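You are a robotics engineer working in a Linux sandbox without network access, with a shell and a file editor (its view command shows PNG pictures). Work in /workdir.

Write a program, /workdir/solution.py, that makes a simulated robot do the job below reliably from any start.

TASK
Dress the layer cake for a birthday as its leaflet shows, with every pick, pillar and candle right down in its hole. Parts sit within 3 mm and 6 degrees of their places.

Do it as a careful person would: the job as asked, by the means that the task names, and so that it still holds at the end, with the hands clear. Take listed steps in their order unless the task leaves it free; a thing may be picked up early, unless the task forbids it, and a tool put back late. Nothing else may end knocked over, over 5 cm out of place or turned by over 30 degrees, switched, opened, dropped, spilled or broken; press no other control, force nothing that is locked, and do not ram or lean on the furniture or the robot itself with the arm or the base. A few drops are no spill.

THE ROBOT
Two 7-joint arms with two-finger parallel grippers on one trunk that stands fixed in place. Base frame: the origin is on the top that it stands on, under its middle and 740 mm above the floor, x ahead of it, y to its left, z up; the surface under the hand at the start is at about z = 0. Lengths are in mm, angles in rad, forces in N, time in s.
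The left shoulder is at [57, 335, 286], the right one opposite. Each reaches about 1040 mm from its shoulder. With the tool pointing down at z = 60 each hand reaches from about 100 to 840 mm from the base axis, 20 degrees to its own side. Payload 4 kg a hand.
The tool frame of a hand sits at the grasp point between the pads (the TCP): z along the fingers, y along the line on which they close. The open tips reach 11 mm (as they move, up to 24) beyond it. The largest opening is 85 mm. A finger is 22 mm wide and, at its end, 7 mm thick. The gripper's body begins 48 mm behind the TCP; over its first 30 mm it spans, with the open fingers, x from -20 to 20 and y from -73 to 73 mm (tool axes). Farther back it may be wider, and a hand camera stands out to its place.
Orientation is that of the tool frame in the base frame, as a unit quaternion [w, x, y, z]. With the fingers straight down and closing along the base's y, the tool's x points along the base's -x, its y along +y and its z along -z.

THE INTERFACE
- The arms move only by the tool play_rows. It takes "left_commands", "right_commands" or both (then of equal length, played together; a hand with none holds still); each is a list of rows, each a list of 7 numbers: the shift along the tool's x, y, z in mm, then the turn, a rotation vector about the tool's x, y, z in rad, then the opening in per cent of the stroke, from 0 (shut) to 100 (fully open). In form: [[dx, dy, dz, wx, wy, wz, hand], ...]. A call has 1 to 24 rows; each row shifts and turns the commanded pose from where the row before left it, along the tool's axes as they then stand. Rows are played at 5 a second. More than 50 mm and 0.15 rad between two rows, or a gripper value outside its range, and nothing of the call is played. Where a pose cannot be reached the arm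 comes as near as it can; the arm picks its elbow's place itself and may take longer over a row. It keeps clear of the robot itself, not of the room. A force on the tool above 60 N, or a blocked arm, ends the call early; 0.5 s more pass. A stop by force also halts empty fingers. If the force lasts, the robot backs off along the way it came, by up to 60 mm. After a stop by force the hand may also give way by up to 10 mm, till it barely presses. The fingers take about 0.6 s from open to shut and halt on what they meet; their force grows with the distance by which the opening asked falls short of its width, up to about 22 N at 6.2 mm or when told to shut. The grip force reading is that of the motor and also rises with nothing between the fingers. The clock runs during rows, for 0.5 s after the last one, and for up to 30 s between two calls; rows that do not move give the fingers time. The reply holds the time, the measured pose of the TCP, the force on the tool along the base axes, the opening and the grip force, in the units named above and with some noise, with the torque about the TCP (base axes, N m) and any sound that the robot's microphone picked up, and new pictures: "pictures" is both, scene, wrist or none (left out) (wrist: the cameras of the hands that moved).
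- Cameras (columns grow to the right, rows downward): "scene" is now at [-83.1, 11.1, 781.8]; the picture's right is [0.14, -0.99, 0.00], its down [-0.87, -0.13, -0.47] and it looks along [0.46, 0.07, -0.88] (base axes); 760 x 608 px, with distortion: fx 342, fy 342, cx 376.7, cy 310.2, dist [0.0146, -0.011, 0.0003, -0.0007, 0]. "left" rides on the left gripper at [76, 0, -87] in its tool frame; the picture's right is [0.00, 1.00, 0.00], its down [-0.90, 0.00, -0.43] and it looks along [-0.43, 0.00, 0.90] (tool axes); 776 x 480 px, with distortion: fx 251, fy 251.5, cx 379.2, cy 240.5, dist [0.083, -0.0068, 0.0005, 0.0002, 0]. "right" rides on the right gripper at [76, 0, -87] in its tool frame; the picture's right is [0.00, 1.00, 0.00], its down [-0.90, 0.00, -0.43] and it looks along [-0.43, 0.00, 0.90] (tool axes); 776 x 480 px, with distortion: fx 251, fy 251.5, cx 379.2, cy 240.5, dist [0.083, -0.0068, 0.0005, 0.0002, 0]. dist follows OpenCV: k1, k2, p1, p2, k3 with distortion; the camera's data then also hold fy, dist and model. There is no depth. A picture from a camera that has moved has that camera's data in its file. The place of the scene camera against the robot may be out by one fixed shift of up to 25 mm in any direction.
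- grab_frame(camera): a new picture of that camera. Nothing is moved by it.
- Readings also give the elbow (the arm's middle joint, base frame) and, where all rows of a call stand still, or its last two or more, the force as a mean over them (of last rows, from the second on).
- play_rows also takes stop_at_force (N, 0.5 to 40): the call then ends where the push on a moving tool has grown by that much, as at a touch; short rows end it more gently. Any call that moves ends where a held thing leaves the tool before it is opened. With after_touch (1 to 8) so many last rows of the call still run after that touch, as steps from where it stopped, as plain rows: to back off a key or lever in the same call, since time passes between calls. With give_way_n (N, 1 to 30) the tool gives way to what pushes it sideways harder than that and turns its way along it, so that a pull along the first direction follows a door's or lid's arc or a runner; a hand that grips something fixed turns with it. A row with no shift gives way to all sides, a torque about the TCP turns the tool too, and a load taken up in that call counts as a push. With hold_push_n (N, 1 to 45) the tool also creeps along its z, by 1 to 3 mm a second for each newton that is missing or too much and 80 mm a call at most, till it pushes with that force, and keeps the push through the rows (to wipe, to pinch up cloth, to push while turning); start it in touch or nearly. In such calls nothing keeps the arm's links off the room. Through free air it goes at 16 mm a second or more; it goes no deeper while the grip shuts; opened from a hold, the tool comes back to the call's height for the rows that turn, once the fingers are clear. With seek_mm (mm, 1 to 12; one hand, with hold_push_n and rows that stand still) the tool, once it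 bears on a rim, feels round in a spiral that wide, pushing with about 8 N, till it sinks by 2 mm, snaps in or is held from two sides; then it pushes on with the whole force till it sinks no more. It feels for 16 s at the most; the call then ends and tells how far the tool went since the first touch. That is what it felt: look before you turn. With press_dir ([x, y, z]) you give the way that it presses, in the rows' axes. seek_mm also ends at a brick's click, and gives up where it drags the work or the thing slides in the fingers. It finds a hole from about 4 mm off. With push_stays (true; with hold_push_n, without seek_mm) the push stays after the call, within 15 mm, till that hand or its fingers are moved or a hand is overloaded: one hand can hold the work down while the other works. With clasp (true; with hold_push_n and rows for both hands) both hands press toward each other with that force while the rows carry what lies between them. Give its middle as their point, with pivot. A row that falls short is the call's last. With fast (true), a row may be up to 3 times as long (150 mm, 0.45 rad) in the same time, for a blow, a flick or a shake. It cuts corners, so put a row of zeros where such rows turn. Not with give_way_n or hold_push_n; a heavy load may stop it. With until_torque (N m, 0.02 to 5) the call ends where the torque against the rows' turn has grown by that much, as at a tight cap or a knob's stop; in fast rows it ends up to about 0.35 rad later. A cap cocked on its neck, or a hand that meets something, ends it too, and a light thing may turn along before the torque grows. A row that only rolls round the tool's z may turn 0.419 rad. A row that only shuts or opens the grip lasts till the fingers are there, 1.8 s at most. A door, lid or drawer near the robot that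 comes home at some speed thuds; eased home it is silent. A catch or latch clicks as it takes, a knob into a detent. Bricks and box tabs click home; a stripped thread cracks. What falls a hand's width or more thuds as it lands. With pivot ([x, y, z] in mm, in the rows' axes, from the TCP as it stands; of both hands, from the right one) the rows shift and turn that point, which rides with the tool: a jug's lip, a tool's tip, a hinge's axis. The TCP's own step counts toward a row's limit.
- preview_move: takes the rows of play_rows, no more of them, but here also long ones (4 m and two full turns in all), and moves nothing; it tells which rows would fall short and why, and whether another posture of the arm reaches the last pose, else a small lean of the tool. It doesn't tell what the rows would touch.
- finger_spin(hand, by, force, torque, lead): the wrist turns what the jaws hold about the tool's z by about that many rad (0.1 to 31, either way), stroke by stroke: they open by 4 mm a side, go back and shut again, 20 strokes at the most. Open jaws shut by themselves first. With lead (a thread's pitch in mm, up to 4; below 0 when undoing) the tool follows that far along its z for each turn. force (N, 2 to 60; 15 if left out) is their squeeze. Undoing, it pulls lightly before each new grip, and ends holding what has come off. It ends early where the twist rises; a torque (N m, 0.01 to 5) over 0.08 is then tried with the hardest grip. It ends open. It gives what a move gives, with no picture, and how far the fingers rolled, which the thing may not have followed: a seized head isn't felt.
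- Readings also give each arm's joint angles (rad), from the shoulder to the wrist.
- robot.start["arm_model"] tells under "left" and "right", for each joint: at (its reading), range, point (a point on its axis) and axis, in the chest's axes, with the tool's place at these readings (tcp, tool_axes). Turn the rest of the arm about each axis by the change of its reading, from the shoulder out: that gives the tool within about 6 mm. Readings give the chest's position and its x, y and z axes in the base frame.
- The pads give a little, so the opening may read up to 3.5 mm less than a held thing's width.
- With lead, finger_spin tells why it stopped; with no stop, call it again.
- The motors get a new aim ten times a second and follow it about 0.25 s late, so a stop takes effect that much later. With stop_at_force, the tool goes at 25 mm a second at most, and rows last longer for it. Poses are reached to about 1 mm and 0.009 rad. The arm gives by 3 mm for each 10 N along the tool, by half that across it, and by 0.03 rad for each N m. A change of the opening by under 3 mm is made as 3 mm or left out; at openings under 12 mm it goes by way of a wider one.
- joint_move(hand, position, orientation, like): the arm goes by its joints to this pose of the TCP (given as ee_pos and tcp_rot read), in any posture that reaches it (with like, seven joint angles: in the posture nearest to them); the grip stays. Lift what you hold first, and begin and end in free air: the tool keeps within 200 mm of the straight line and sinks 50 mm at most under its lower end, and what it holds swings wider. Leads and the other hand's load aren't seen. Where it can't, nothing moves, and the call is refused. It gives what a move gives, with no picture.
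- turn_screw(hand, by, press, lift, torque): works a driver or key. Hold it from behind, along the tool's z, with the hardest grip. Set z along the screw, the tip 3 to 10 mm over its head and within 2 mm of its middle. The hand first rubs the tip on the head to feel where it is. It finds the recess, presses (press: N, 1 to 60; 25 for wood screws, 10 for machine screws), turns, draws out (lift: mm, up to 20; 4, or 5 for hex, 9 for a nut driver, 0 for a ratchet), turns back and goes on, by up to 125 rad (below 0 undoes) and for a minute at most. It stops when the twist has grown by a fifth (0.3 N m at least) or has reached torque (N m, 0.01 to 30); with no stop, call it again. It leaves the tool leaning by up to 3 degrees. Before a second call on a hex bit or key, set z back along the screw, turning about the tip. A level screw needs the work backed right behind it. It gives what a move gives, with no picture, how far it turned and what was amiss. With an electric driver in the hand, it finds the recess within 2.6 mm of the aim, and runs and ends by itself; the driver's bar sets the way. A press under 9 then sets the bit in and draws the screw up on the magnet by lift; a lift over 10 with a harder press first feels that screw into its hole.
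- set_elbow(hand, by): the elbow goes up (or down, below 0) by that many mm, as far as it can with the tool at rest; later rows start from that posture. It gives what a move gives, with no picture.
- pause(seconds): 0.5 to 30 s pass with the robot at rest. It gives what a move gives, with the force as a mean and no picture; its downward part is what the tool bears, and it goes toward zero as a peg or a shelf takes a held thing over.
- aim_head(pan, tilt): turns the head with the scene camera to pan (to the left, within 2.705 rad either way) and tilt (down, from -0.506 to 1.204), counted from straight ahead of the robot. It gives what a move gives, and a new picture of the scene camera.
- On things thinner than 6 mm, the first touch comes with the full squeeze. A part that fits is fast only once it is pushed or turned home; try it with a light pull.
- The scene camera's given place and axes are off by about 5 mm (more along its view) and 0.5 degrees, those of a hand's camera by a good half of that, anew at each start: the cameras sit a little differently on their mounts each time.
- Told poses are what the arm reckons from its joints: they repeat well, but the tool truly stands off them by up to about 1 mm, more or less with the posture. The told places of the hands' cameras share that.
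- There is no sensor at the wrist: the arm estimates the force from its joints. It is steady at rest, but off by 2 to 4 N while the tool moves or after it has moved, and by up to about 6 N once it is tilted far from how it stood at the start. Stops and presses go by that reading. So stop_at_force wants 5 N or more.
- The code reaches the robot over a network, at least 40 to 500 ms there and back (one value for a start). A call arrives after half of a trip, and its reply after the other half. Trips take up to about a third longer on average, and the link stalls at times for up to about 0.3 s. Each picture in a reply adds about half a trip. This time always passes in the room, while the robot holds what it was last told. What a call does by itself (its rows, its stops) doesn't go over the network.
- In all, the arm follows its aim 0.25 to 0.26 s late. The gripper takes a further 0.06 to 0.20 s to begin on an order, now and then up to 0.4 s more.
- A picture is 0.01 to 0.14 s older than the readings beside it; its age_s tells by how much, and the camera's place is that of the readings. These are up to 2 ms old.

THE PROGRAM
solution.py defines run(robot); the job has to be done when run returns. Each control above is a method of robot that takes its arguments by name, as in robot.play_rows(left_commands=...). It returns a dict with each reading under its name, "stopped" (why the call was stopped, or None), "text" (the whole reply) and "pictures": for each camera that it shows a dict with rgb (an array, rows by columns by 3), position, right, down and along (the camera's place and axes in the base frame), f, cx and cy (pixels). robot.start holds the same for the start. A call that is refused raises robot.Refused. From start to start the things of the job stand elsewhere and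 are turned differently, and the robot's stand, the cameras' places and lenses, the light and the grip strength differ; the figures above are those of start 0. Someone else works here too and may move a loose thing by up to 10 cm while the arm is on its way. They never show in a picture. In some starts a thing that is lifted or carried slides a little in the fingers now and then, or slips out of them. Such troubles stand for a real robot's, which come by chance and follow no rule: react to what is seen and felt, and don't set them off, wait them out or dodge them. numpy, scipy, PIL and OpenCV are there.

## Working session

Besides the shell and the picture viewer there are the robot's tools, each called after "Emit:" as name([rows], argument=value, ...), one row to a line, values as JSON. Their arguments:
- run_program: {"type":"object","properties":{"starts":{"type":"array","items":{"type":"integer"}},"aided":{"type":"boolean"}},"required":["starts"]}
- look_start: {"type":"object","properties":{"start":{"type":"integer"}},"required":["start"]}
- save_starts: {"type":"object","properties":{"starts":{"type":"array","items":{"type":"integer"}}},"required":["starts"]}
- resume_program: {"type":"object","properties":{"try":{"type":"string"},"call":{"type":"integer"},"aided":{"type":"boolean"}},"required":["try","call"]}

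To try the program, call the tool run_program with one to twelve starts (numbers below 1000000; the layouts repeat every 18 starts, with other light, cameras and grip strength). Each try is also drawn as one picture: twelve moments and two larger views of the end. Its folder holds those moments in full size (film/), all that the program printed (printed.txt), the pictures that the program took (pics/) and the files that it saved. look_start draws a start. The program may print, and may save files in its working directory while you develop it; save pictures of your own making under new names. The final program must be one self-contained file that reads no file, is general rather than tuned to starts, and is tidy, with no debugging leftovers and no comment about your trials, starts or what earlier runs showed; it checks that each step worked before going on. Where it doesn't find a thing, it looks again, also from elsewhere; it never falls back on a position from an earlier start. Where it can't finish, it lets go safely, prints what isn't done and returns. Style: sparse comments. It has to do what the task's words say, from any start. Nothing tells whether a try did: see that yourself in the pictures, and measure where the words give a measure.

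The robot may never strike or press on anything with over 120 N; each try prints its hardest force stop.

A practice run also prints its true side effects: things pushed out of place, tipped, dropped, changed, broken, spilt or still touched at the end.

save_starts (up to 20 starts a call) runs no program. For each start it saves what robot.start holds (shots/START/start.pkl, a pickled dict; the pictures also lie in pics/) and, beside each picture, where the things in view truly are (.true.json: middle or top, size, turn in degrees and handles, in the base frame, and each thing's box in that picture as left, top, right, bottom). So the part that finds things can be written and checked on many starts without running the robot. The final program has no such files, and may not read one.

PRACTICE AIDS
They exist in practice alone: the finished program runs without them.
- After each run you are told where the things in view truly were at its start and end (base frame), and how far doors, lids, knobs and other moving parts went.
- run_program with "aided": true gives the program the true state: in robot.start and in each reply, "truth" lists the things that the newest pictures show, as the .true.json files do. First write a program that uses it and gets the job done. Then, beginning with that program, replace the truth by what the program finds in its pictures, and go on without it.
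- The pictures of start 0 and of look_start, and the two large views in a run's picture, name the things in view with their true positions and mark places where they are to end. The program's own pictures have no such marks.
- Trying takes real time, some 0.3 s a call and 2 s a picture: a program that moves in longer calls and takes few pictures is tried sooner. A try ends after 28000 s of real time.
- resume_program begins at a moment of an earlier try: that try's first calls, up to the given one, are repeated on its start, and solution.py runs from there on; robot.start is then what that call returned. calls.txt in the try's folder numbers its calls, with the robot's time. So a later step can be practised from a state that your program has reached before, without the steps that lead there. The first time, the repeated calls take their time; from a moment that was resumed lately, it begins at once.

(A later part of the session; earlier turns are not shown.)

```bash
cd /workdir; sed -n '/SURVEYED/,$p' runs/013_start87/log.txt | grep -v cand | cut -c1-210 | head -150
```

```text
 201  85  43 SURVEYED missing ['bee'] cpu 33
 201  85  43 scene [-2.9 -0.   6.8  0.   1.1 11.4]
 201  85  43 left [ 0.6 -0.7 -0.6  0.1 -2.8  1.5]
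 201  85  43 right [ 1.3  0.8  5.9 -0.9 -1.6  5.5]
 201  86  44   cake 0.45 0.45 [-0.2 -0.5 -0.1] -0.5 
 201  86  44 == pillar at [474.  289.4  10.8] yaw 146 tilt 92 TRUE [ 0.  -0.4  0.2] yaw -7.0 tilt 91
 207  88  45   refit pillar match 0.85 n 109 vote 0.95 shown 1.00 d [-0.5  0.3  1.5] [-1.4 -0.6  0.4]
 207  88  45   refit bee match 0.85 n 45 vote 0.96 shown 1.00 d [-0.1  0.9 -0. ] [-0.5  1.   0.6]
 218  91  46   refit pillar match 0.76 n 101 vote 0.86 shown 1.00 d [-0.6  0.7 -0.3] [ 1.  -0.3  0.1]
 218  91  46   refit bee match 0.75 n 60 vote 0.85 shown 1.00 d [ 0.1 -1.5 -0.1] [ 9.8 -1.1 -0.3]
 225  93  46   plan left hand over w 12 gap 7.7 [ 0.  0. -1.] [-15.6  -0.   20. ] [ 1. -0.  0.]
 227  95  47   refit pillar match 0.87 n 112 vote 0.98 shown 1.00 d [ 0.2 -0.3  0.9] [-3.1 -4.8 -0. ]
 227  95  47   refit bee match 0.75 n 61 vote 0.97 shown 1.00 d [-0.   0.7 -0.3] [-0.3  0.1  1. ]
 231  97  48   refit pillar match 0.83 n 136 vote 0.98 shown 1.00 d [-0.1  0.2  0.8] [-1.3  3.8  0. ]
 231  97  48   refit bee match 0.75 n 75 vote 0.96 shown 1.00 d [ 0.   0.7 -0.3] [-8.2  0.9  1.3]
 235 100  48   closed 12.0 [-0.  -0.3  0.6] [-1.1  0.2  0.9] at [472.9 289.7  12.8] yaw -9 tilt 90 TRUE [ 0.1 -0.7 -1.8] yaw -8.0 tilt 91
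 250 106  50   grip pillar match 0.58 (0.58) n 228 d [ 0.2  0.9 -0.2] [ 3.4 -4.4  0.2]
 253 108  52   grip pillar match 0.61 (0.61) n 246 d [ 0.  -0.   0.3] [ 0.9  0.2 -0.2]
 258 110  52   taken 19.2 [-0.7 -0.5  1.2] [-0.5 -0.4  1.6] at [ 284.6 -206.9  192.7] yaw -144 tilt 77 TRUE [-0.6 -1.1 -1.7] yaw 5.0 tilt 75
 273 116  53   refit cake match 0.78 n 258 vote 0.46 shown 0.90 d [-0.8  0.1 -0.6] [0.1 0.1 0.2]
 287 119  55   refit cake match 0.79 n 279 vote 0.48 shown 0.88 d [-0.1 -0.1  0. ] [ 0.   0.1 -0.2]
 287 119  55   side off [-0.5  0.5 -0.7]
 287 119  55   grip pillar match 0.60 (0.60) n 185 d [ 0.9 -0.1  0.8] [ 0.5  2.5 -0.1]
 289 121  57   refit cake match 0.80 n 277 vote 0.46 shown 0.88 d [ 0.2 -0.1  0. ] [ 0.   0.  -0.1]
 289 121  57   side off [-0.3  0.3 -0.7]
 289 121  57   grip pillar match 0.59 (0.59) n 185 d [ 0.  -0.1 -0.2] [ 0.1  0.  -0.1]
 292 123  57   tip at [310.5 150.3 123.7] yaw 60 tilt 0 TRUE [ 1.5 -0.3  0.3] yaw 140.0 tilt 0
 331 173  57    felt -0.9999999999998579 [0.6 0.7 0.9 1.  1.  1.1 1.5 1.4 1.4 1.3 0.8 0.6 0.8 0.3 0.8 0.8 0.6 0.7 0.4 0.4 0.5 0.3 0.3 0.1 0.2 0.1 0.2 0.2 0.5 0.5 1.4 0.6 1.  0.7 0.5 0.5 0.6 0.3 0.4 0.4 0.6 0.9 
 336 177  61   refit cake match 0.72 n 408 vote 0.50 shown 0.89 d [-0.5 -0.2  0.1] [-0.  -0.   0.1]
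 336 177  61   refit pillar match 0.67 n 135 vote 0.61 shown 0.62 d [-0.8 -0.7  0.4] [-0.1  0.1 -0. ]
 336 177  61   seated [-1.   0.3  0.5] [0.  0.1 0.4] at [309.6 149.4  86. ] yaw 60 tilt 0 TRUE [ 1.4 -0.4  1. ] yaw 141.0 tilt 0
 336 178  62   cake 0.45 0.45 [-0.2 -2.4 -0. ] 0.7 
 336 178  62 == pillar at [286.  423.5  11.7] yaw 12 tilt 91 TRUE [ 0.  -0.5 -0.7] yaw -156.0 tilt 91
 344 181  63   refit pillar match 0.83 n 107 vote 0.87 shown 1.00 d [-0.3 -0.4 -0.8] [-1.7  1.8  0.1]
 344 181  63   refit rack match 0.72 n 61 vote 0.87 shown 0.70 d [-1.1 -0.4 -0.4] [ 0.  -0.1 -0.1]
 352 183  63   plan left hand over w 12 gap 2.2 [-0.3 -0.2 -0.9] [-3.4 -0.  22. ] [1. 0. 0.]
 355 185  64   refit pillar match 0.81 n 121 vote 0.94 shown 1.00 d [0.2 0.6 1.6] [-1.   3.7 -0. ]
 355 185  64   refit rack match 0.68 n 95 vote 0.83 shown 0.88 d [ 0.3 -0.7 -0.1] [ 0.  -0.   0.1]
 358 187  65   refit pillar match 0.83 n 146 vote 0.94 shown 1.00 d [0.4 0.4 1.5] [ 1.8 -0.1 -0.5]
 358 187  65   refit rack match 0.67 n 83 vote 0.84 shown 0.74 d [-0.1 -0.2  0. ] [0.  0.  0.1]
 363 190  65   closed 11.1 [ 0.2 -0.   0.7] [ 0.3 -0.9  3.8] at [286.2 424.1  13.2] yaw 42 tilt 90 TRUE [-0.2 -1.1 -2.2] yaw -156.0 tilt 90
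 377 196  67   grip pillar match 0.51 (0.51) n 232 d [-0.9  0.5  2.6] [ 0.9 -0.5  0.4]
 381 198  69   grip pillar match 0.49 (0.49) n 251 d [-0.  -0.1  0.2] [1.7 0.1 0. ]
 385 200  69   taken 19.2 [-0.8 -0.4 -0.1] [-0.6  0.5 -1. ] at [ 286.3 -191.7  235.6] yaw -79 tilt 60 TRUE [ 0.7 -0.3 -0.6] yaw 26.0 tilt 62
 397 205  70   refit cake match 0.79 n 241 vote 0.51 shown 0.86 d [1.3 0.9 0.1] [ 0.  -0.   0.2]
 405 208  72   refit cake match 0.82 n 242 vote 0.59 shown 0.78 d [-0.1 -0.2  0.1] [ 0. -0.  0.]
 405 208  72   side off [ 0.4  0.3 -0.7]
 405 208  72   grip pillar match 0.63 (0.63) n 210 d [-0.7  0.5  1.4] [-0.1  1.  -0.9]
 408 210  74   refit cake match 0.81 n 239 vote 0.58 shown 0.81 d [ 0.3 -0.1 -0.2] [-0. -0.  0.]
 408 210  74   side off [ 0.6  0.3 -0.9]
 408 210  74   grip pillar match 0.62 (0.62) n 211 d [0.3 0.  0.2] [-0.   0.2 -1. ]
 411 212  74   tip at [310.5  69.9 124.6] yaw 62 tilt 0 TRUE [0.5 0.1 1.4] yaw 167.0 tilt 1
 451 262  74    felt -0.9999999999998579 [0.7 0.6 0.6 0.5 0.1 0.1 0.1 0.2 0.2 0.3 0.7 0.6 1.  0.9 0.8 1.  1.1 0.8 1.  1.2 1.1 1.  1.  0.9 0.9 0.9 1.1 1.4 1.1 0.5 0.6 0.7 1.1 1.  1.  0.8 0.6 0.4 0.6 0.6 0.4 0.5 
 456 266  78   refit cake match 0.78 n 419 vote 0.61 shown 0.80 d [-0.3 -0.3  0.2] [-0.1 -0.  -0. ]
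 456 266  78   refit pillar match 0.73 n 160 vote 0.85 shown 0.62 d [-0.7 -0.2  0.3] [ 0.1 -0.3 -0.2]
 456 266  78   seated [-0.3  0.5  0.4] [-0.1 -0.2 -0.1] at [310.2  70.4  86. ] yaw 62 tilt 0 TRUE [ 0.8 -0.4  1. ] yaw 163.0 tilt 0
 456 267  79   cake 0.48 0.48 [-0.5 -1.6 -0.1] 0.8 
 456 267  79 == pillar at [269.3 341.7  50. ] yaw -0 tilt 0 TRUE [-0.3 -0.7 -0. ] yaw -82.0 tilt 0
 463 270  80   refit pillar match 0.84 n 98 vote 0.90 shown 0.62 d [-1.2 -0.2 -1. ] [0.3 0.2 2.7]
 463 270  80   refit rack match 0.78 n 99 vote 0.89 shown 0.86 d [ 0.3  0.8 -0.1] [ 0.  -0.  -0.1]
 470 273  81   refit pillar match 0.72 n 94 vote 0.24 shown 0.62 d [-0.6 -0.7  0.1] [-0.3  0.2 -0.6]
 470 273  81   refit rack match 0.73 n 94 vote 0.88 shown 0.86 d [-0.1 -0.4  0.2] [-0.  -0.   0.1]
 480 276  81   plan right place w 22 gap 15.0 [-0.  0. -1.] [-0.   0.  94.3] [-0. -0. -1.]
 481 278  82   refit pillar match 0.89 n 59 vote 0.79 shown 0.62 d [ 0.4  0.6 -0.8] [ 0.2 -0.3 -0.4]
 481 278  82   refit rack match 0.81 n 104 vote 0.96 shown 0.92 d [ 0.6  0.3 -0.3] [ 0. -0. -0.]
 485 280  83   refit pillar match 0.88 n 76 vote 0.83 shown 0.62 d [-0.1  0.4 -0.5] [ 0.2 -0.3  1.1]
 485 280  83   refit rack match 0.84 n 95 vote 0.93 shown 0.85 d [-0.1 -0.1 -0.2] [ 0. -0. -0.]
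 489 283  83   closed 19.2 [0.1 0.3 0.2] [-0.6 -0.7  0.7] at [268.2 341.7  48.2] yaw 9 tilt 0 TRUE [ 0.8 -0.7  1.8] yaw -83.0 tilt 0
 493 285  83 !!  the right arm did not get there: None
 508 293  84   cake 0.21 0.09 [-0.3 -2.9  0. ] 1.3 
 508 293  84 == pillar at [ 90.1 183.8  44.9] yaw 99 tilt 1 TRUE [ 0.9  0.2 -1.9] yaw 4.0 tilt 0
 514 296  85   refit pillar match 0.80 n 113 vote 0.86 shown 1.00 d [ 0.4 -0.  -1.8] [-0.4 -0.6 -4.6]
 521 299  86   refit pillar match 0.64 n 111 vote -0.26 shown 1.00 d [-0.4  0.2 -0.2] [ 0.1 -0.   1.6]
 521 299  86   anew pillar [ 90. 184.  42.] 0.19 -> 0.48 d [-0.4  0.2 -0.3] [ 0.  -0.1  0.5]
 524 300  86   plan right place w 22 gap 15.0 [ 0. -0. -1.] [ 0.   0.  94.3] [-0.  0. -1.]
 526 302  87   refit pillar match 0.83 n 66 vote 0.62 shown 1.00 d [ 0.5 -0.1 -0.6] [-0.3 -0.1 -0.2]
 529 304  88   refit pillar match 0.80 n 87 vote 0.37 shown 1.00 d [ 0.   0.  -0.3] [-0.3  0.  -0.2]
 534 307  88   closed 19.5 [-0.3  1.  -0.4] [ 0.2 -0.6 -0.2] at [ 90.1 184.   41.5] yaw 96 tilt 0 TRUE [0.9 0.  1.5] yaw 4.0 tilt 1
 544 312  89   refit cake match 0.85 n 221 vote 0.50 shown 0.87 d [-0.3 -0.2 -0.1] [-0.  -0.  -0.1]
 549 315  91   refit cake match 0.87 n 209 vote 0.50 shown 0.79 d [-0.2  0.3 -0.2] [-0. -0. -0.]
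 549 315  91   side off [ 0.1  0.4 -0.8]
 549 315  91   grip pillar match 0.60 (0.60) n 229 d [ 0.  -0.6 -0.6] [ 1.   0.1 -1.4]
 552 317  91   tip at [378.7 111.  123.3] yaw 61 tilt 0 TRUE [ 0.3 -1.   0.7] yaw -33.0 tilt 0
 593 368  91    felt -1.799999999999855 [1.3 1.6 1.4 1.6 1.5 1.2 1.2 1.3 1.4 1.4 1.4 1.6 1.5 1.4 1.3 1.2 2.1 2.1 2.2 2.1 2.2 2.1 2.2 2.5 2.5 2.6 2.5 2.7 1.6 2.2 1.9 1.7 2.  2.2 2.2 2.4 2.4 2.3 2.3 2.5 2.6 2.6 2
 3.8] [-2.1 -4.7  5.9] [-0.   1.4 -2.3] None
 598 372  95   refit cake match 0.68 n 398 vote 0.65 shown 0.77 d [-0.   0.3  0.2] [-0.1 -0.   0.2]
 598 372  95   refit pillar match 0.69 n 165 vote 0.58 shown 0.62 d [0.  0.6 0.4] [ 0.2 -0.4 -0.1]
 598 372  95   seated [0.9 0.1 0.6] [-0.3 -0.5 -0.1] at [379.6 111.4  86. ] yaw 61 tilt 1 TRUE [ 0.4 -0.4  1. ] yaw -33.0 tilt 0
 598 373  96   cake 0.47 0.47 [-0.3 -1.4 -0.1] 0.4 
 598 373  96 == plate at [557.6 436.7  36. ] yaw 118 tilt 0 TRUE [-0.6 -0.7  1. ] yaw 88.0 tilt 0
 607 376  97   refit plate match 0.54 n 374 vote 0.66 shown 1.00 d [-1.2 -0.   0. ] [-0.  -0.  -0.5]
 608 377  97   plan left place w 12 gap 15.0 [ 0. -0. -1.] [-0.   0.  64.5] [-0. -0. -1.]
 609 379  98   refit plate match 0.62 n 324 vote 0.53 shown 0.95 d [ 0.  -0.1  0.2] [0.  0.  0.1]
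 613 381  99   refit plate match 0.58 n 338 vote 0.69 shown 0.86 d [-0.   0.1 -0.1] [0.  0.  0.1]
 617 384  99   closed 12.0 [-0.9  0.5  1. ] [-1.5  0.5 -0.2] at [556.4 436.7  36. ] yaw 118 tilt 0 TRUE [-0.4 -0.7  1. ] yaw 88.0 tilt 0
 624 388 100   refit cake match 0.42 n 139 vote 0.23 shown 0.47 d [ 0.7 -0.3  0.1] [-0.   0.   0.3]
 630 391 102   refit cake match 0.70 n 102 vote 0.51 shown 0.35 d [-0.2 -0.2  0.1] [-0.   0.   0.2]
 630 391 102   side off [ 0.2 -0.4 -0.4]
 630 391 102   grip plate match 0.60 (0.60) n 636 d [ 0.9  0.6 -0.1] [ 0.  -0.4 -0. ]
 633 393 102   tip at [332.9 111.6 167.7] yaw 60 tilt 0 TRUE [0.1 0.4 0.3] yaw 30.0 tilt 0
 646 410 102    felt -0.10000000000001208 [-0.4 -0.3 -0.3 -0.5 -0.4 -0.7 -0.6 -0.6 -0.5 -0.3 -0.3  0.1  0.1  0.2  0.   0.7] [-1.9  0.7  3.4] [-0.3  1.1 -0.3] None
 651 414 106   refit cake match 0.66 n 250 vote 0.50 shown 0.42 d [-0.1  0.3 -0. ] [-0.  0.  0.]
 651 414 106   refit plate match 0.59 n 657 vote 0.70 shown 0.97 d [-1.  1. -0.] [ 0.   0.1 -0.2]
 651 414 106   seated [ 0.4  1.4 -0. ] [ 0.2  0.  -0.2] at [333.  111.9 155.7] yaw 60 tilt 0 TRUE [ 1.  -0.9  1.3] yaw 30.0 tilt 0
 652 416 107   cake 0.42 0.42 [-0.5 -1.3 -0. ] 0.1 
 652 416 107 == hexagon cake at [224.  -75.3  17.5] yaw 20 tilt 0 TRUE [ 2.  -0.7  0.5] yaw -72.0 tilt 0
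 656 418 108   refit hexagon cake match 0.70 n 119 vote 0.81 shown 1.00 d [ 0.9 -0.5 -0.5] [-0.   0.  -1.7]
 660 420 108   plan left place w 50 gap 15.0 [-0. -0. -1.] [ 0.  -0.  35.2] [-0.  0. -1.]
 662 422 109   refit hexagon cake match 0.78 n 109 vote 0.84 shown 1.00 d [ 0.7  0.5 -0.2] [ 0.  -0.   0.4]
 665 424 110   refit hexagon cake match 0.80 n 120 vote 0.65 shown 0.94 d [0.3 0.  0. ] [-0.  -0.   0.2]
 670 427 110 STOP play_rows stopped in row 2 (left hand): the held thing left the tool; the commanded pose is now the measured one
 670 427 110   closed 50.4 [-1.2  2.3  1.5] [-1.1  0.2  0. ] at [225.7 -75.5  16.2] yaw 18 tilt 0 TRUE [-2.7 -0.5  1.8] yaw -72.0 tilt 0
 683 433 113   refit plate match 0.63 n 150 vote 0.56 shown 0.44 d [-0.5 -0.  -0. ] [ 0.  -0.   0.3]
 690 437 116   lost hexagon cake [353.6 148.6 175.3]
 690 437 116 !!  the hexagon cake has left the fingers
 691 439 117   cake 0.44 0.44 [-0.3 -1.3 -0. ] 0.3 
 691 439 117 == hexagon cake at [ 214.8 -176.    18. ] yaw 53 tilt 0 TRUE [ 2.2 -0.  -0. ] yaw -157.0 tilt 0
 698 442 118   refit hexagon cake match 0.69 n 116 vote 0.77 shown 1.00 d [ 1.9 -0.3 -0.4] [-0.   0.  -0.3]
 701 443 118   plan left place w 50 gap 15.0 [ 0. -0. -1.] [ 0.  -0.  35.2] [-0.  0. -1.]
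 703 445 119   refit hexagon cake match 0.76 n 109 vote 0.80 shown 1.00 d [ 0.2  0.7 -0.1] [ 0.   0.  -0.3]
 706 447 120   refit hexagon cake match 0.79 n 120 vote 0.64 shown 1.00 d [-0.4  0.  -0.1] [0.  0.  0.1]
 711 450 120   closed 49.2 [-0.2  0.1 -0.3] [-1.2  0.4  0.6] at [ 216.2 -175.7   16.6] yaw 53 tilt 0 TRUE [ 0.8 -0.3  1.4] yaw -157.0 tilt 0
 723 457 123   refit plate match 0.59 n 152 vote 0.50 shown 0.46 d [-0.  -0.2  0. ] [ 0.  -0.   0.1]
 730 461 126   refit plate match 0.69 n 168 vote 0.43 shown 0.41 d [ 0.1 -0.3  0.2] [-0.  -0.  -0.2]
 730 461 126   side off [-0.2 -0.6 -0.1]
 730 461 126   grip hexagon cake match 0.33 (0.33) n 184 d [ 0.8 -0.4 -0.1] [-2.4 -3.1 -3.6]
 734 464 129   refit plate match 0.68 n 173 vote 0.51 shown 0.43 d [0.4 0.4 0. ] [ 0.  -0.  -0.2]
 734 464 129   side off [ 0.1 -0.2 -0.1]
 734 464 129   grip hexagon cake match 0.43 (0.30) n 199 d [-5.1 -0.1  6.4] [ 1.9 -0.3  3.5]
 737 467 132   refit plate match 0.65 n 176 vote 0.29 shown 0.51 d [-0.2 -0.4  0. ] [ 0. -0. -0.]
 737 467 132   side off [-0.  -0.6 -0.1]
 737 467 132   grip hexagon cake match 0.41 (0.35) n 198 d [ 1.8 -0.2 -1.6] [0.2 2.8 0.1]
 741 470 132   tip at [353.9 147.2 160. ] yaw 119 tilt 0 TRUE [3.1 2.8 4. ] yaw -91.0 tilt 1
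 753 486 132    free [-0.3 -0.3 -0.3 -0.3 -0.7 -0.7 -1.  -1.1 -1.1 -0.8 -0.1  0.2  0.1  0.8  0.6  1.6] [-1.2  1.   1.6] [-0.1  0.3 -1. ]
 758 490 136   refit plate match 0.61 n 573 vote 0.64 shown 0.78 d [-0.   0.  -0.1] [-0.1  0.1  0.2]
 758 490 136   refit hexagon cake match 0.45 n 198 vote 0.72 shown 1.00 d [0.5 0.  0.4] [0.  0.  0.2]
 758 490 136   seated [-0.3 -0.5  0.6] [ 0.  -0.  -0.2] at [354.5 147.7 151.3] yaw 120 tilt 0 TRUE [1.5 1.3 3.7] yaw -91.0 tilt 6
 758 491 137   cake 0.45 0.45 [-0.3 -1.2 -0.1] 0.2 
 758 491 137 == hexagon cake at [ 284.5 -269.6   17.8] yaw 31 tilt 0 TRUE [ 0.5 -0.4  0.2] yaw -58.0 tilt 0
 766 493 137   plan left place w 50 gap 15.0 [-0.  0. -1.] [ 0.   0.  35.2] [-0. -0. -1.]
 769 495 138   refit hexagon cake match 0.74 n 108 vote 0.84 shown 1.00 d [-0.4  0.1 -0.3] [-0.   0.  -0.1]
 772 497 139   refit hexagon cake match 0.79 n 120 vote 0.63 shown 1.00 d [-0.2  0.  -0.2] [-0.   0.   0.1]
 777 500 139   closed 49.2 [-0.7  1.  -0.6] [-0.7  0.2  0.7] at [ 283.8 -269.6   16.7] yaw 32 tilt 0 TRUE [ 1.2 -0.4  1.3] yaw -59.0 tilt 0
 790 507 142   refit plate match 0.59 n 151 vote 0.32 shown 0.46 d [ 0.5 -0.1 -0. ] [ 0.  -0.  -0.5]
 798 511 145   refit plate match 0.65 n 144 vote 0.53 shown 0.34 d [0.4 0.6 0.2] [-0.  -0.1  0.3]
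 798 511 145   side off [-0.4 -0.3  0.9]
 798 511 145   grip hexagon cake match 0.36 (0.36) n 196 d [-0.3  0.1  0.4] [ 0.   6.  -0.3]
 802 514 148   refit plate match 0.60 n 142 vote 0.52 shown 0.34 d [ 0.2 -0.4  0.1] [-0.   0.   0.3]
 802 514 148   side off [-0.1 -0.8  1. ]
 802 514 148   grip hexagon cake match 0.37 (0.37) n 197 d [-0.1  0.2  1.3] [0.6 2.8 1.5]
```

```bash
cd /workdir; awk '$1>802' runs/013_start87/log.txt | grep -v -E "cand|side off|  cake " | cut -c1-260 | head -75;  awk '$1>802' runs/013_start87/log.txt | grep -E '!!'
```

```text
 805 517 151   refit plate match 0.59 n 144 vote 0.54 shown 0.38 d [-0.   0.   0.1] [0.  0.  0.4]
 805 517 151   grip hexagon cake match 0.35 (0.35) n 201 d [0.3 0.4 1. ] [ 0.2  3.4 -0.1]
 809 520 151   tip at [291.9 110.9 160.1] yaw -180 tilt 0 TRUE [ 2.1 -0.9 -8.1] yaw 91.0 tilt 0
 822 536 151    free [2.3 1.8 2.2 2.4 2.3 2.2 1.9 1.9 1.8 1.9 1.5 1.7 1.4 1.8 2.  2.2] [-2.5 -0.5  2.2] [ 0.9  0.1 -0.4]
 826 540 155   refit plate match 0.57 n 459 vote 0.43 shown 0.63 d [-0.2 -0.5 -0.1] [-0.  -0.   0.3]
 826 540 155   refit hexagon cake match 0.62 n 170 vote 0.53 shown 1.00 d [ 2.2 -0.1 -0.1] [0.  0.  0.1]
 826 540 155   seated [-2.3  0.  -0.2] [-0. -0.  0.] at [293.9 110.6 151. ] yaw -179 tilt 0 TRUE [ 0.1 -0.6  1. ] yaw 91.0 tilt 0
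 827 542 156 == hexagon cake at [223.5 -76.   18. ] yaw 21 tilt 0 TRUE [ 2.5 -1.   0. ] yaw -72.0 tilt 0
 836 545 157   refit hexagon cake match 0.60 n 119 vote 0.90 shown 1.00 d [ 1.7 -0.4 -0.5] [-0.   0.  -4.3]
 843 547 157   plan left place w 50 gap 15.0 [-0. -0. -1.] [ 0.   0.  35.2] [-0. -0. -1.]
 847 549 158   refit hexagon cake match 0.75 n 108 vote 0.85 shown 1.00 d [ 0.4 -0.  -0.2] [ 0.  -0.   0.9]
 850 551 159   refit hexagon cake match 0.80 n 120 vote 0.71 shown 1.00 d [ 0.3 -0.2 -0.2] [0.  0.  0.1]
 855 554 159   closed 49.2 [-0.5 -0.8  0.1] [-1.2 -0.5  0.9] at [225.9 -76.9  16.1] yaw 18 tilt 0 TRUE [ 0.1 -1.1  1.9] yaw -72.0 tilt 0
 864 560 162   refit plate match 0.45 n 138 vote 0.43 shown 0.43 d [-1.2  1.6  0.1] [ 0.  -0.   0.1]
 872 564 165   refit plate match 0.47 n 116 vote 0.83 shown 0.29 d [ 0.3 -0.2  0.1] [-0. -0. -1.]
 872 564 165   grip hexagon cake match 0.36 (0.36) n 198 d [-1.5  0.3  0.8] [0.5 1.7 0.9]
 875 567 168   refit plate match 0.39 n 115 vote 0.76 shown 0.28 d [-0.7  2.1  0.2] [-0.  -0.  -0.1]
 875 567 168   grip hexagon cake match 0.36 (0.36) n 193 d [-0.8 -0.2  1.7] [-0.7  0.3  0.1]
 880 570 171   refit plate match 0.43 n 118 vote 0.86 shown 0.28 d [-0.1 -0.2  0.1] [-0.   0.   0.1]
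 880 570 171   grip hexagon cake match 0.38 (0.38) n 197 d [-0.8  0.3 -1.2] [-0.5  2.  -1.1]
 883 572 171   tip at [352.9  77.4 161.2] yaw 120 tilt 0 TRUE [ 1.1 -1.4 -9.2] yaw 29.0 tilt 0
 895 588 171    free [0.4 0.5 0.2 0.7 0.3 0.2 0.  0.3 0.2 0.1 0.1 0.1 0.1 0.7 1.5 1.5] [-1.4  0.9  1.5] [ 1.7 -0.5 -0.8]
 900 592 175   refit plate match 0.44 n 339 vote 0.78 shown 0.41 d [-0.1 -0.7  0. ] [-0.  -0.1  0.8]
 900 592 175   refit hexagon cake match 0.70 n 168 vote 0.60 shown 1.00 d [ 0.8 -1.8 -0.5] [ 0.   0.  -1.5]
 900 592 175   seated [-1.7  0.2 -0.8] [ 0.  -0.1 -1.5] at [354.5  76.  151.3] yaw 119 tilt 0 TRUE [ 0.5 -1.   0.7] yaw 29.0 tilt 0
 901 594 176 == hive at [ 474.7 -146.4   17.8] yaw 1 tilt 0
 908 597 177   refit hive match 0.92 n 59 vote 0.78 shown 1.00 d [-0.1 -0.3  0. ] [ 0.  -0.  -0.4]
 908 597 177   refit holder match 0.42 n 52 vote 0.63 shown 1.00 d [-0.4 -1.6  0. ] [-0.7  0.2 -2.6]
 913 599 177   plan right place w 32 gap 7.3 [-0.  0. -1.] [ 0.  -0.  28.6] [-0. -0. -1.]
 916 601 178   refit hive match 0.92 n 57 vote 0.77 shown 1.00 d [0.  0.4 0. ] [ 0.   0.  -1.6]
 916 601 178   refit holder match 0.70 n 40 vote 0.83 shown 1.00 d [-0.9 -0.1 -0.1] [  0.1 -10.3   4. ]
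 920 603 179   refit hive match 0.92 n 73 vote 0.85 shown 1.00 d [ 0.1 -0.2  0.1] [0.  0.  0.7]
 920 603 179   refit holder match 0.61 n 38 vote 0.67 shown 0.83 d [-0.2 -0.6 -0. ] [-0.5  3.7 -0.3]
 925 606 179   closed 31.5 [-0.6 -1.3 -0.6] [-1.3 -0.2 -0.4] at [ 474.7 -146.4   18.4] yaw 0 tilt 0
 935 611 180   refit plate match 0.47 n 209 vote 0.29 shown 0.54 d [ 1.3 -2.   0.1] [-0.   0.   0.3]
 947 615 182   refit plate match 0.47 n 189 vote 0.47 shown 0.49 d [-0.  -0.5  0.1] [-0.   0.  -0.1]
 947 615 182   grip hive match 0.75 (0.75) n 172 d [ 0.5 -0.2 -0.2] [ 0.2 -2.1 -0.8]
 950 617 182   tip at [334.6 111.8 214.7] yaw 106 tilt 1
 970 642 182    felt 8.999999999999982 [ 0.4  0.3  0.2  0.  -0.1 -0.5 -0.6  0.   0.7 -0.2 -0.3 -0.6 -0.7 -0.7 -0.9 -0.9 -1.  -1.1 -0.7 -0.9 -0.8 -0.2 -0.2  2. ] [-0.8 -0.5  3.7] [-0.1 -0.3 -2.5] None
 975 646 186   refit plate match 0.55 n 325 vote 0.41 shown 0.44 d [ 0.2 -0.2 -0.1] [ 0.   0.  -1.1]
 975 646 186   refit hive match 0.20 n 134 vote 0.61 shown 0.96 d [-0.   0.9  0.1] [-0.  -0.  -8.9]
 975 646 186   lost hive [333.8 111.2 186. ]
 975 646 186 !!  the hive is not in its place
 976 648 187   explore [445. 201.   8.] ['hive', 'bee']
 983 652 189   anew bee [413. 372.  10.] 0.58 -> 0.58 d [ 0.5  0.2 -0.2] [ 7.7  1.2 -1.4]
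 983 652 189   anew bee [462. 139.   5.] 0.52 -> 0.67 d [1.4 1.3 1.6] [-0.3  0.3  0.2]
 983 652 189   explore [376. -18.   8.] ['hive', 'bee']
 990 655 191   anew holder [396. -49.   9.] 0.64 -> 0.67 d [-0.6  0.  -0.3] [-0.4  0.5  0.2]
 990 655 191   anew holder [ 400. -253.    8.] 0.39 -> 0.46 d [-0.9 -0.5  0.5] [-1.3  3.8 -0.8]
 990 655 191   anew holder [ 500. -182.    6.] 0.64 -> 0.66 d [-1.1  0.6  0.6] [ 4.4  8.4 -4.3]
 990 655 191   explore [214. 189.   8.] ['hive', 'bee']
 995 658 193   explore [157. 498.   8.] ['hive', 'bee']
1000 661 195   explore [214. 534.   9.] ['hive', 'bee']
1012 666 197   explore [ 88. 393.   9.] ['hive', 'bee']
1016 669 199   explore [214. 534.   9.] ['hive', 'bee']
1025 673 201   explore [ 358. -213.    8.] ['hive', 'bee']
1032 676 203   anew holder [ 399. -253.    9.] 0.46 -> 0.57 d [-0.4  0.3 -0.7] [1.1 1.  0.3]
1032 676 203   explore [403. 342.   8.] ['hive', 'bee']
1037 679 205   anew bee [413. 372.   9.] 0.58 -> 0.63 d [-1.   0.  -0.3] [-2.8  0.3  1.3]
1037 679 205   explore [ 283. -390.    8.] ['hive', 'bee']
1047 683 207   anew holder [ 398. -253.    8.] 0.57 -> 0.57 d [ 0.3 -0.2 -0.5] [-3.1  0.6 -1.1]
1047 683 207   explore [142. -36.   8.] ['hive', 'bee']
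1053 686 209   explore [142. 396.  50.] ['hive', 'bee']
1066 691 211   explore [214. 534.   9.] ['hive', 'bee']
1076 695 213   explore [ 607. -237.    8.] ['hive', 'bee']
1081 698 215   anew holder [ 399. -253.    7.] 0.57 -> 0.56 d [-0.   0.6  0.7] [ 0.2 -0.8  0.4]
1081 698 215   explore [ 304. -183.    8.] ['hive', 'bee']
1092 702 217   anew holder [ 398. -252.    8.] 0.56 -> 0.65 d [ 0.1 -0.8 -0.9] [-1.1  2.  -0.9]
1092 702 217   explore [25. 75.  8.] ['hive', 'bee']
1098 705 219 !!  no hive is to be seen
1103 708 220   explore [241.   0.   8.] ['hive', 'bee']
1112 712 222   explore [466. 108.   8.] ['hive', 'bee']
1116 715 224   anew bee [412. 373.   9.] 0.63 -> 0.64 d [ 0.3  0.5 -0.2] [ 3.5  4.2 -2.3]
1116 715 224   explore [235. 222.   8.] ['hive', 'bee']
1126 719 226   anew bee [412. 373.   9.] 0.64 -> 0.49 d [ 0.2 -2.1  1. ] [-6.5 -3.9  2.1]
 975 646 186 !!  the hive is not in its place
1098 705 219 !!  no hive is to be seen
1231 765 252 !!  no hive is to be seen
1340 820 285 !!  no hive is to be seen
1463 875 318 !!  no hive is to be seen
1626 939 351 !!  no hive is to be seen
1758 997 384 !!  no hive is to be seen
1891 1055 417 !!  no hive is to be seen
```

```bash
cd /workdir; sed -n '/SURVEYED/,$p' runs/013_start90/log.txt | grep -E "==|!!|STOP|closed|seated|felt|free|lost|tip|plan|REFUS|grip h" | sed -E 's/\[([-0-9. ]{60,})\]?/[..]/' | cut -c1-220
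```

```text
 123  59  34 == pillar at [386.4 271.   11.5] yaw 159 tilt 91 TRUE [ 0.6 -1.  -0.5] yaw 38.0 tilt 91
 133  62  35   plan left hand over w 12 gap 5.9 [-0.2  0.2 -1. ] [-15.   0.  23.] [ 1.  -0.  -0.3]
 144  69  37   closed 12.1 [ 0.1  0.3 -0.1] [ 0.3 -0.1  1.5] at [387.  269.7  12.6] yaw 53 tilt 91 TRUE [ 0.  -0.7 -1.6] yaw 37.0 tilt 91
 182  88  44   tip at [380.7  60.1 124. ] yaw -76 tilt 0 TRUE [ 0.3 -0.1  1. ] yaw 11.0 tilt 0
 225 140  44    felt -2.599999999999852 [..]
 230 144  48   seated [-0.1  0.5  0.3] [ 0.5 -0.1  3.2] at [380.6  60.3  85.7] yaw -73 tilt 1 TRUE [ 0.4 -0.3  1.3] yaw 10.0 tilt 0
 230 145  49 == pillar at [281.5 478.7  12.2] yaw -162 tilt 89 TRUE [ 0.5 -0.7 -1.2] yaw -116.0 tilt 91
 242 149  50   plan left hand over w 12 gap 7.2 [-0.2  0.1 -1. ] [-17.4   0.   16.3] [1.  0.  0.3]
 253 156  52   closed 11.7 [-0.1 -0.6  0.1] [-1.4 -0.4  2.5] at [281.1 478.6  12. ] yaw 34 tilt 91 TRUE [-0.1 -0.6 -1. ] yaw -116.0 tilt 91
 303 177  59   tip at [310.7  99.4 123.3] yaw 29 tilt 0 TRUE [ 0.3 -0.4  0.7] yaw 137.0 tilt 0
 342 225  59    felt 0.6000000000001364 [..]
 347 229  63   seated [-0.5 -0.5  0.4] [-0.3 -0.2  1.6] at [311.1  99.2  85.5] yaw 31 tilt 0 TRUE [-0.1 -0.2  1.5] yaw 137.0 tilt 0
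 347 230  64 == pillar at [306.5 313.9  50.1] yaw 0 tilt 0 TRUE [ 0.5  0.1 -0.1] yaw -94.0 tilt 0
 366 237  66   plan right place w 22 gap 15.0 [ 0. -0. -1.] [ 0.  -0.  94.3] [-0.  0. -1.]
 376 244  68   closed 19.6 [-0.2 -0.3  0. ] [-0.2  0.7  0.1] at [306.8 313.8  48.4] yaw -6 tilt 0 TRUE [-0.8  0.2  1.6] yaw -94.0 tilt 1
 396 254  71   tip at [311.4  20.1 123.2] yaw 60 tilt 1 TRUE [-0.4 -0.1  2.8] yaw -31.0 tilt 1
 437 304  71    felt -0.9999999999998579 [..]
 442 308  75   seated [ 0.2 -0.5  0.4] [-0.6 -0.5 -0.3] at [311.7  20.   85.6] yaw 60 tilt 1 TRUE [-0.7  0.   1.4] yaw -31.0 tilt 0
 442 309  76 == plate at [560.4 385.4  35.9] yaw 31 tilt 0 TRUE [-0.4 -0.4  1.1] yaw -119.0 tilt 0
 450 312  77   plan left place w 12 gap 15.0 [-0. -0. -1.] [-0.  -0.  64.5] [-0.  0. -1.]
 460 319  79   closed 12.1 [-0.6  0.8 -0.1] [-0.3 -0.1  2.5] at [559.6 386.   36. ] yaw 31 tilt 0 TRUE [ 0.4 -1.   1. ] yaw -119.0 tilt 0
 481 329  82   tip at [334.2  58.7 168.8] yaw -60 tilt 0 TRUE [0.8 0.3 0.2] yaw 150.0 tilt 1
 496 347  82    felt -0.9000000000000128 [..] [-1.   0.6  4.9] [ 1.1 -0.1 -1.2] None
 500 351  86   seated [ 1.  -0.5  0.2] [ 0.1 -0.  -0.1] at [334.9  59.2 156. ] yaw -60 tilt 0 TRUE [ 0.1 -0.2  1. ] yaw 150.0 tilt 0
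 502 353  87 == hexagon cake at [144.6 -92.7  17.8] yaw 36 tilt 0 TRUE [ 1.4 -0.3  0.2] yaw -114.0 tilt 0
 507 356  88   plan left place w 50 gap 15.0 [ 0.  0. -1.] [ 0.   0.  35.2] [-0. -0. -1.]
 518 363  90   closed 49.3 [ 0.7  0.2 -1.4] [-0.9 -1.1  2.4] at [145.5 -92.4  16.7] yaw 36 tilt 0 TRUE [-0.5 -0.6  1.3] yaw -114.0 tilt 0
 537 374  96   grip hexagon cake match 0.49 (0.49) n 195 d [-0.6  0.9  1.8] [ 0.5  0.1 -0.3]
 541 377  99   grip hexagon cake match 0.52 (0.52) n 197 d [-0.4 -0.   0.6] [-0.2  0.1 -0.4]
 544 379  99   tip at [354.6  21.7 160.6] yaw 60 tilt 0 TRUE [ 1.4 -1.7  1.4] yaw -91.0 tilt 0
 557 395  99    felt -4.299999999999996 [0.8 0.7 1.  1.  1.5 1.7 1.6 2.2 1.9 2.6 3.1 2.2 3.4 3.7 3.8] [-0.9  0.9  5.1] [ 0.7  1.7 -1.5] None
 562 399 103   seated [-0.7  1.7  0.4] [-0.   0.  -1.7] at [354.3  23.4 151.1] yaw 59 tilt 0 TRUE [ 0.7 -1.4  3.9] yaw -91.0 tilt 6
 562 400 104 == hexagon cake at [ 162.8 -218.8   17.9] yaw 60 tilt 0 TRUE [ 1.2 -1.2  0.1] yaw 29.0 tilt 0
 580 406 105   plan left place w 50 gap 15.0 [-0.  0. -1.] [-0.  -0.  35.2] [-0. -0. -1.]
 591 413 107   closed 48.8 [ 0.1  2.2 -1. ] [-0.6 -0.6  3. ] at [ 163.6 -219.3   16.5] yaw 59 tilt 0 TRUE [-1.6 -1.7  1.5] yaw 29.0 tilt 0
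 620 425 113   grip hexagon cake match 0.41 (0.41) n 184 d [ 0.  -0.8  1.5] [ 0.1 -3.1  3.7]
 624 428 116   grip hexagon cake match 0.41 (0.41) n 183 d [-0.1 -0.3  0.5] [ 0.5 -1.9  0.8]
 627 430 116   tip at [354.4  94.6 160.7] yaw 179 tilt 0 TRUE [ 1.6  0.4 -6.7] yaw 154.0 tilt 5
 639 445 116    felt -3.4999999999999973 [1.3 1.9 2.4 2.2 1.9 2.2 2.7 2.4 1.9 2.3 2.  2.6 2.1 3.6] [-0.9  0.2  5.3] [-1.1  0.  -1.7] None
 644 449 120   seated [1.4 2.5 0.3] [-0.   0.1  1.9] at [354.3  93.1 151.1] yaw -178 tilt 0 TRUE [0.7 0.9 2.9] yaw 153.0 tilt 5
 644 450 121 == hexagon cake at [ 261.4 -117.5   17.4] yaw 44 tilt 0 TRUE [ 0.6 -1.5  0.6] yaw -102.0 tilt 0
 654 452 121   plan left place w 50 gap 15.0 [-0.  0. -1.] [ 0.  -0.  35.2] [-0. -0. -1.]
 666 459 123   closed 49.3 [-1.7 -0.8 -1.1] [-0.1 -0.4  1.7] at [ 260.5 -119.1   16.4] yaw 48 tilt 0 TRUE [0.5 1.1 1.6] yaw -103.0 tilt 0
 689 470 129   grip hexagon cake match 0.42 (0.37) n 202 d [ 3.  -0.3  7.7] [  2.4 -10.1  -1.8]
 693 473 132   grip hexagon cake match 0.41 (0.32) n 191 d [-3.8  0.9  5.9] [ 1.  -0.6  2.2]
 696 476 135   grip hexagon cake match 0.41 (0.36) n 191 d [-4.  -0.6  3.6] [ 1.5 -0.7  0.2]
 700 479 135   tip at [291.6  58.7 161.1] yaw 179 tilt 0 TRUE [ 3.4  0.3 -9.1] yaw 29.0 tilt 0
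 713 495 135    free [..] [-1.1  0.9  3.4] [ 0.7 -0.5 -0.3]
 718 499 139   seated [-0.8  0.5 -0.5] [-0.   0.  -1.6] at [294.1  57.8 151.1] yaw -180 tilt 0 TRUE [-0.1  0.2  0.9] yaw 30.0 tilt 0
 718 500 140 == hive at [498.7  80.6  17.6] yaw -1 tilt 0
 733 505 141   plan right place w 32 gap 7.1 [ 0. -0. -1.] [-0.   0.  28.6] [-0. -0. -1.]
 740 509 143   lost hive [498.7  81.2  18. ]
 740 509 143 !!  the hive is not where it was
 746 515 146 == hive at [474.5 169.   17.6] yaw 5 tilt 0
 756 519 147   plan left place w 32 gap 7.2 [ 0.  0. -1.] [ 0.   0.  28.6] [-0.  0. -1.]
 767 526 149   closed 31.7 [ 1.8 -0.3 -0. ] [-1.  -0.1  2.5] at [474.3 168.7  18.6] yaw 8 tilt 0
 780 533 152   grip hive match 0.79 (0.79) n 140 d [-0.3  0.4 -0.1] [-0.3  0.2  1.1]
 782 535 152   tip at [334.5  58.  214.3] yaw 0 tilt 0
 801 558 152    felt 10.599999999999984 [..] [-1.1 -0.3  4.7] [ 0.7  0.1 -1.2] None
 806 562 156   lost hive [335.2  59.3 185.5]
 806 562 156 !!  the hive is not in its place
 965 627 189 !!  no hive is to be seen
 972 632 192   lost holder [ 244.  -296.7    8.4]
 972 632 192 == hive at [ 287.7 -338.    14.9] yaw -57 tilt 105
 987 635 193   plan right hand over w 32 gap 6.3 [-0.4  0.4 -0.9] [11.6  0.   6.5] [-0.7 -0.   0.7]
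 998 642 195   closed 31.9 [ 0.8  0.5 -0.8] [-0.8 -0.2  0.6] at [ 288.  -338.7   15. ] yaw -79 tilt 104
1012 648 197   grip hive match 0.81 (0.81) n 138 d [-0.8  1.1  0.4] [-4.8 -1.9  0.8]
1015 650 199   grip hive match 0.81 (0.81) n 146 d [ 0.1 -0.2 -0.2] [-0.2  0.5  0.3]
1030 657 200 !!  the plate is not where it was
1037 661 200 STOP play_rows stopped in row 2 (left hand): the force on the tool changed by as much as was asked; the commanded pose now lies on the row's line, as far along as the tool got
1042 665 201 == hive at [ 280.8 -138.    34.2] yaw -15 tilt 0
1060 672 203   plan left place w 32 gap 15.0 [ 0. -0. -1.] [-0.   0.  28.6] [-0. -0. -1.]
1070 679 205   closed 31.7 [0.5 1.2 0.6] [-0.5 -0.4  0.9] at [ 279.5 -137.8   36. ] yaw -15 tilt 0
1076 683 206 !!  the plate is not where it was
1081 685 206 STOP play_rows stopped in row 6 (left hand): the force on the tool passed its limit at 73 N (the readings are from after the stop); the commanded pose is now the measured one
1087 689 206 STOP play_rows stopped in row 6 (left hand): the force on the tool changed by as much as was asked; the commanded pose now lies on the row's line, as far along as the tool got
1091 693 207 == hive at [ 258.8 -169.9   28. ] yaw 15 tilt 3
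1111 700 209   plan left hand over w 32 gap 11.2 [-0.  -0.1 -1. ] [-12.7  -0.   18.1] [ 1. -0.  0.]
1115 702 210 !!  the hive lies otherwise than it seemed
1116 704 211 == hive at [ 263.6 -167.2   16.1] yaw 38 tilt 74
1118 705 211   plan left hand over w 32 gap 12.4 [ 0.  0. -1.] [-14.1  -0.   22.8] [ 1.   0.  -0.3]
1129 712 213   closed 31.9 [ 0.9 -1.9 -0.5] [-0.7 -0.4  1.8] at [ 264.6 -165.7   18.9] yaw 39 tilt 57
```

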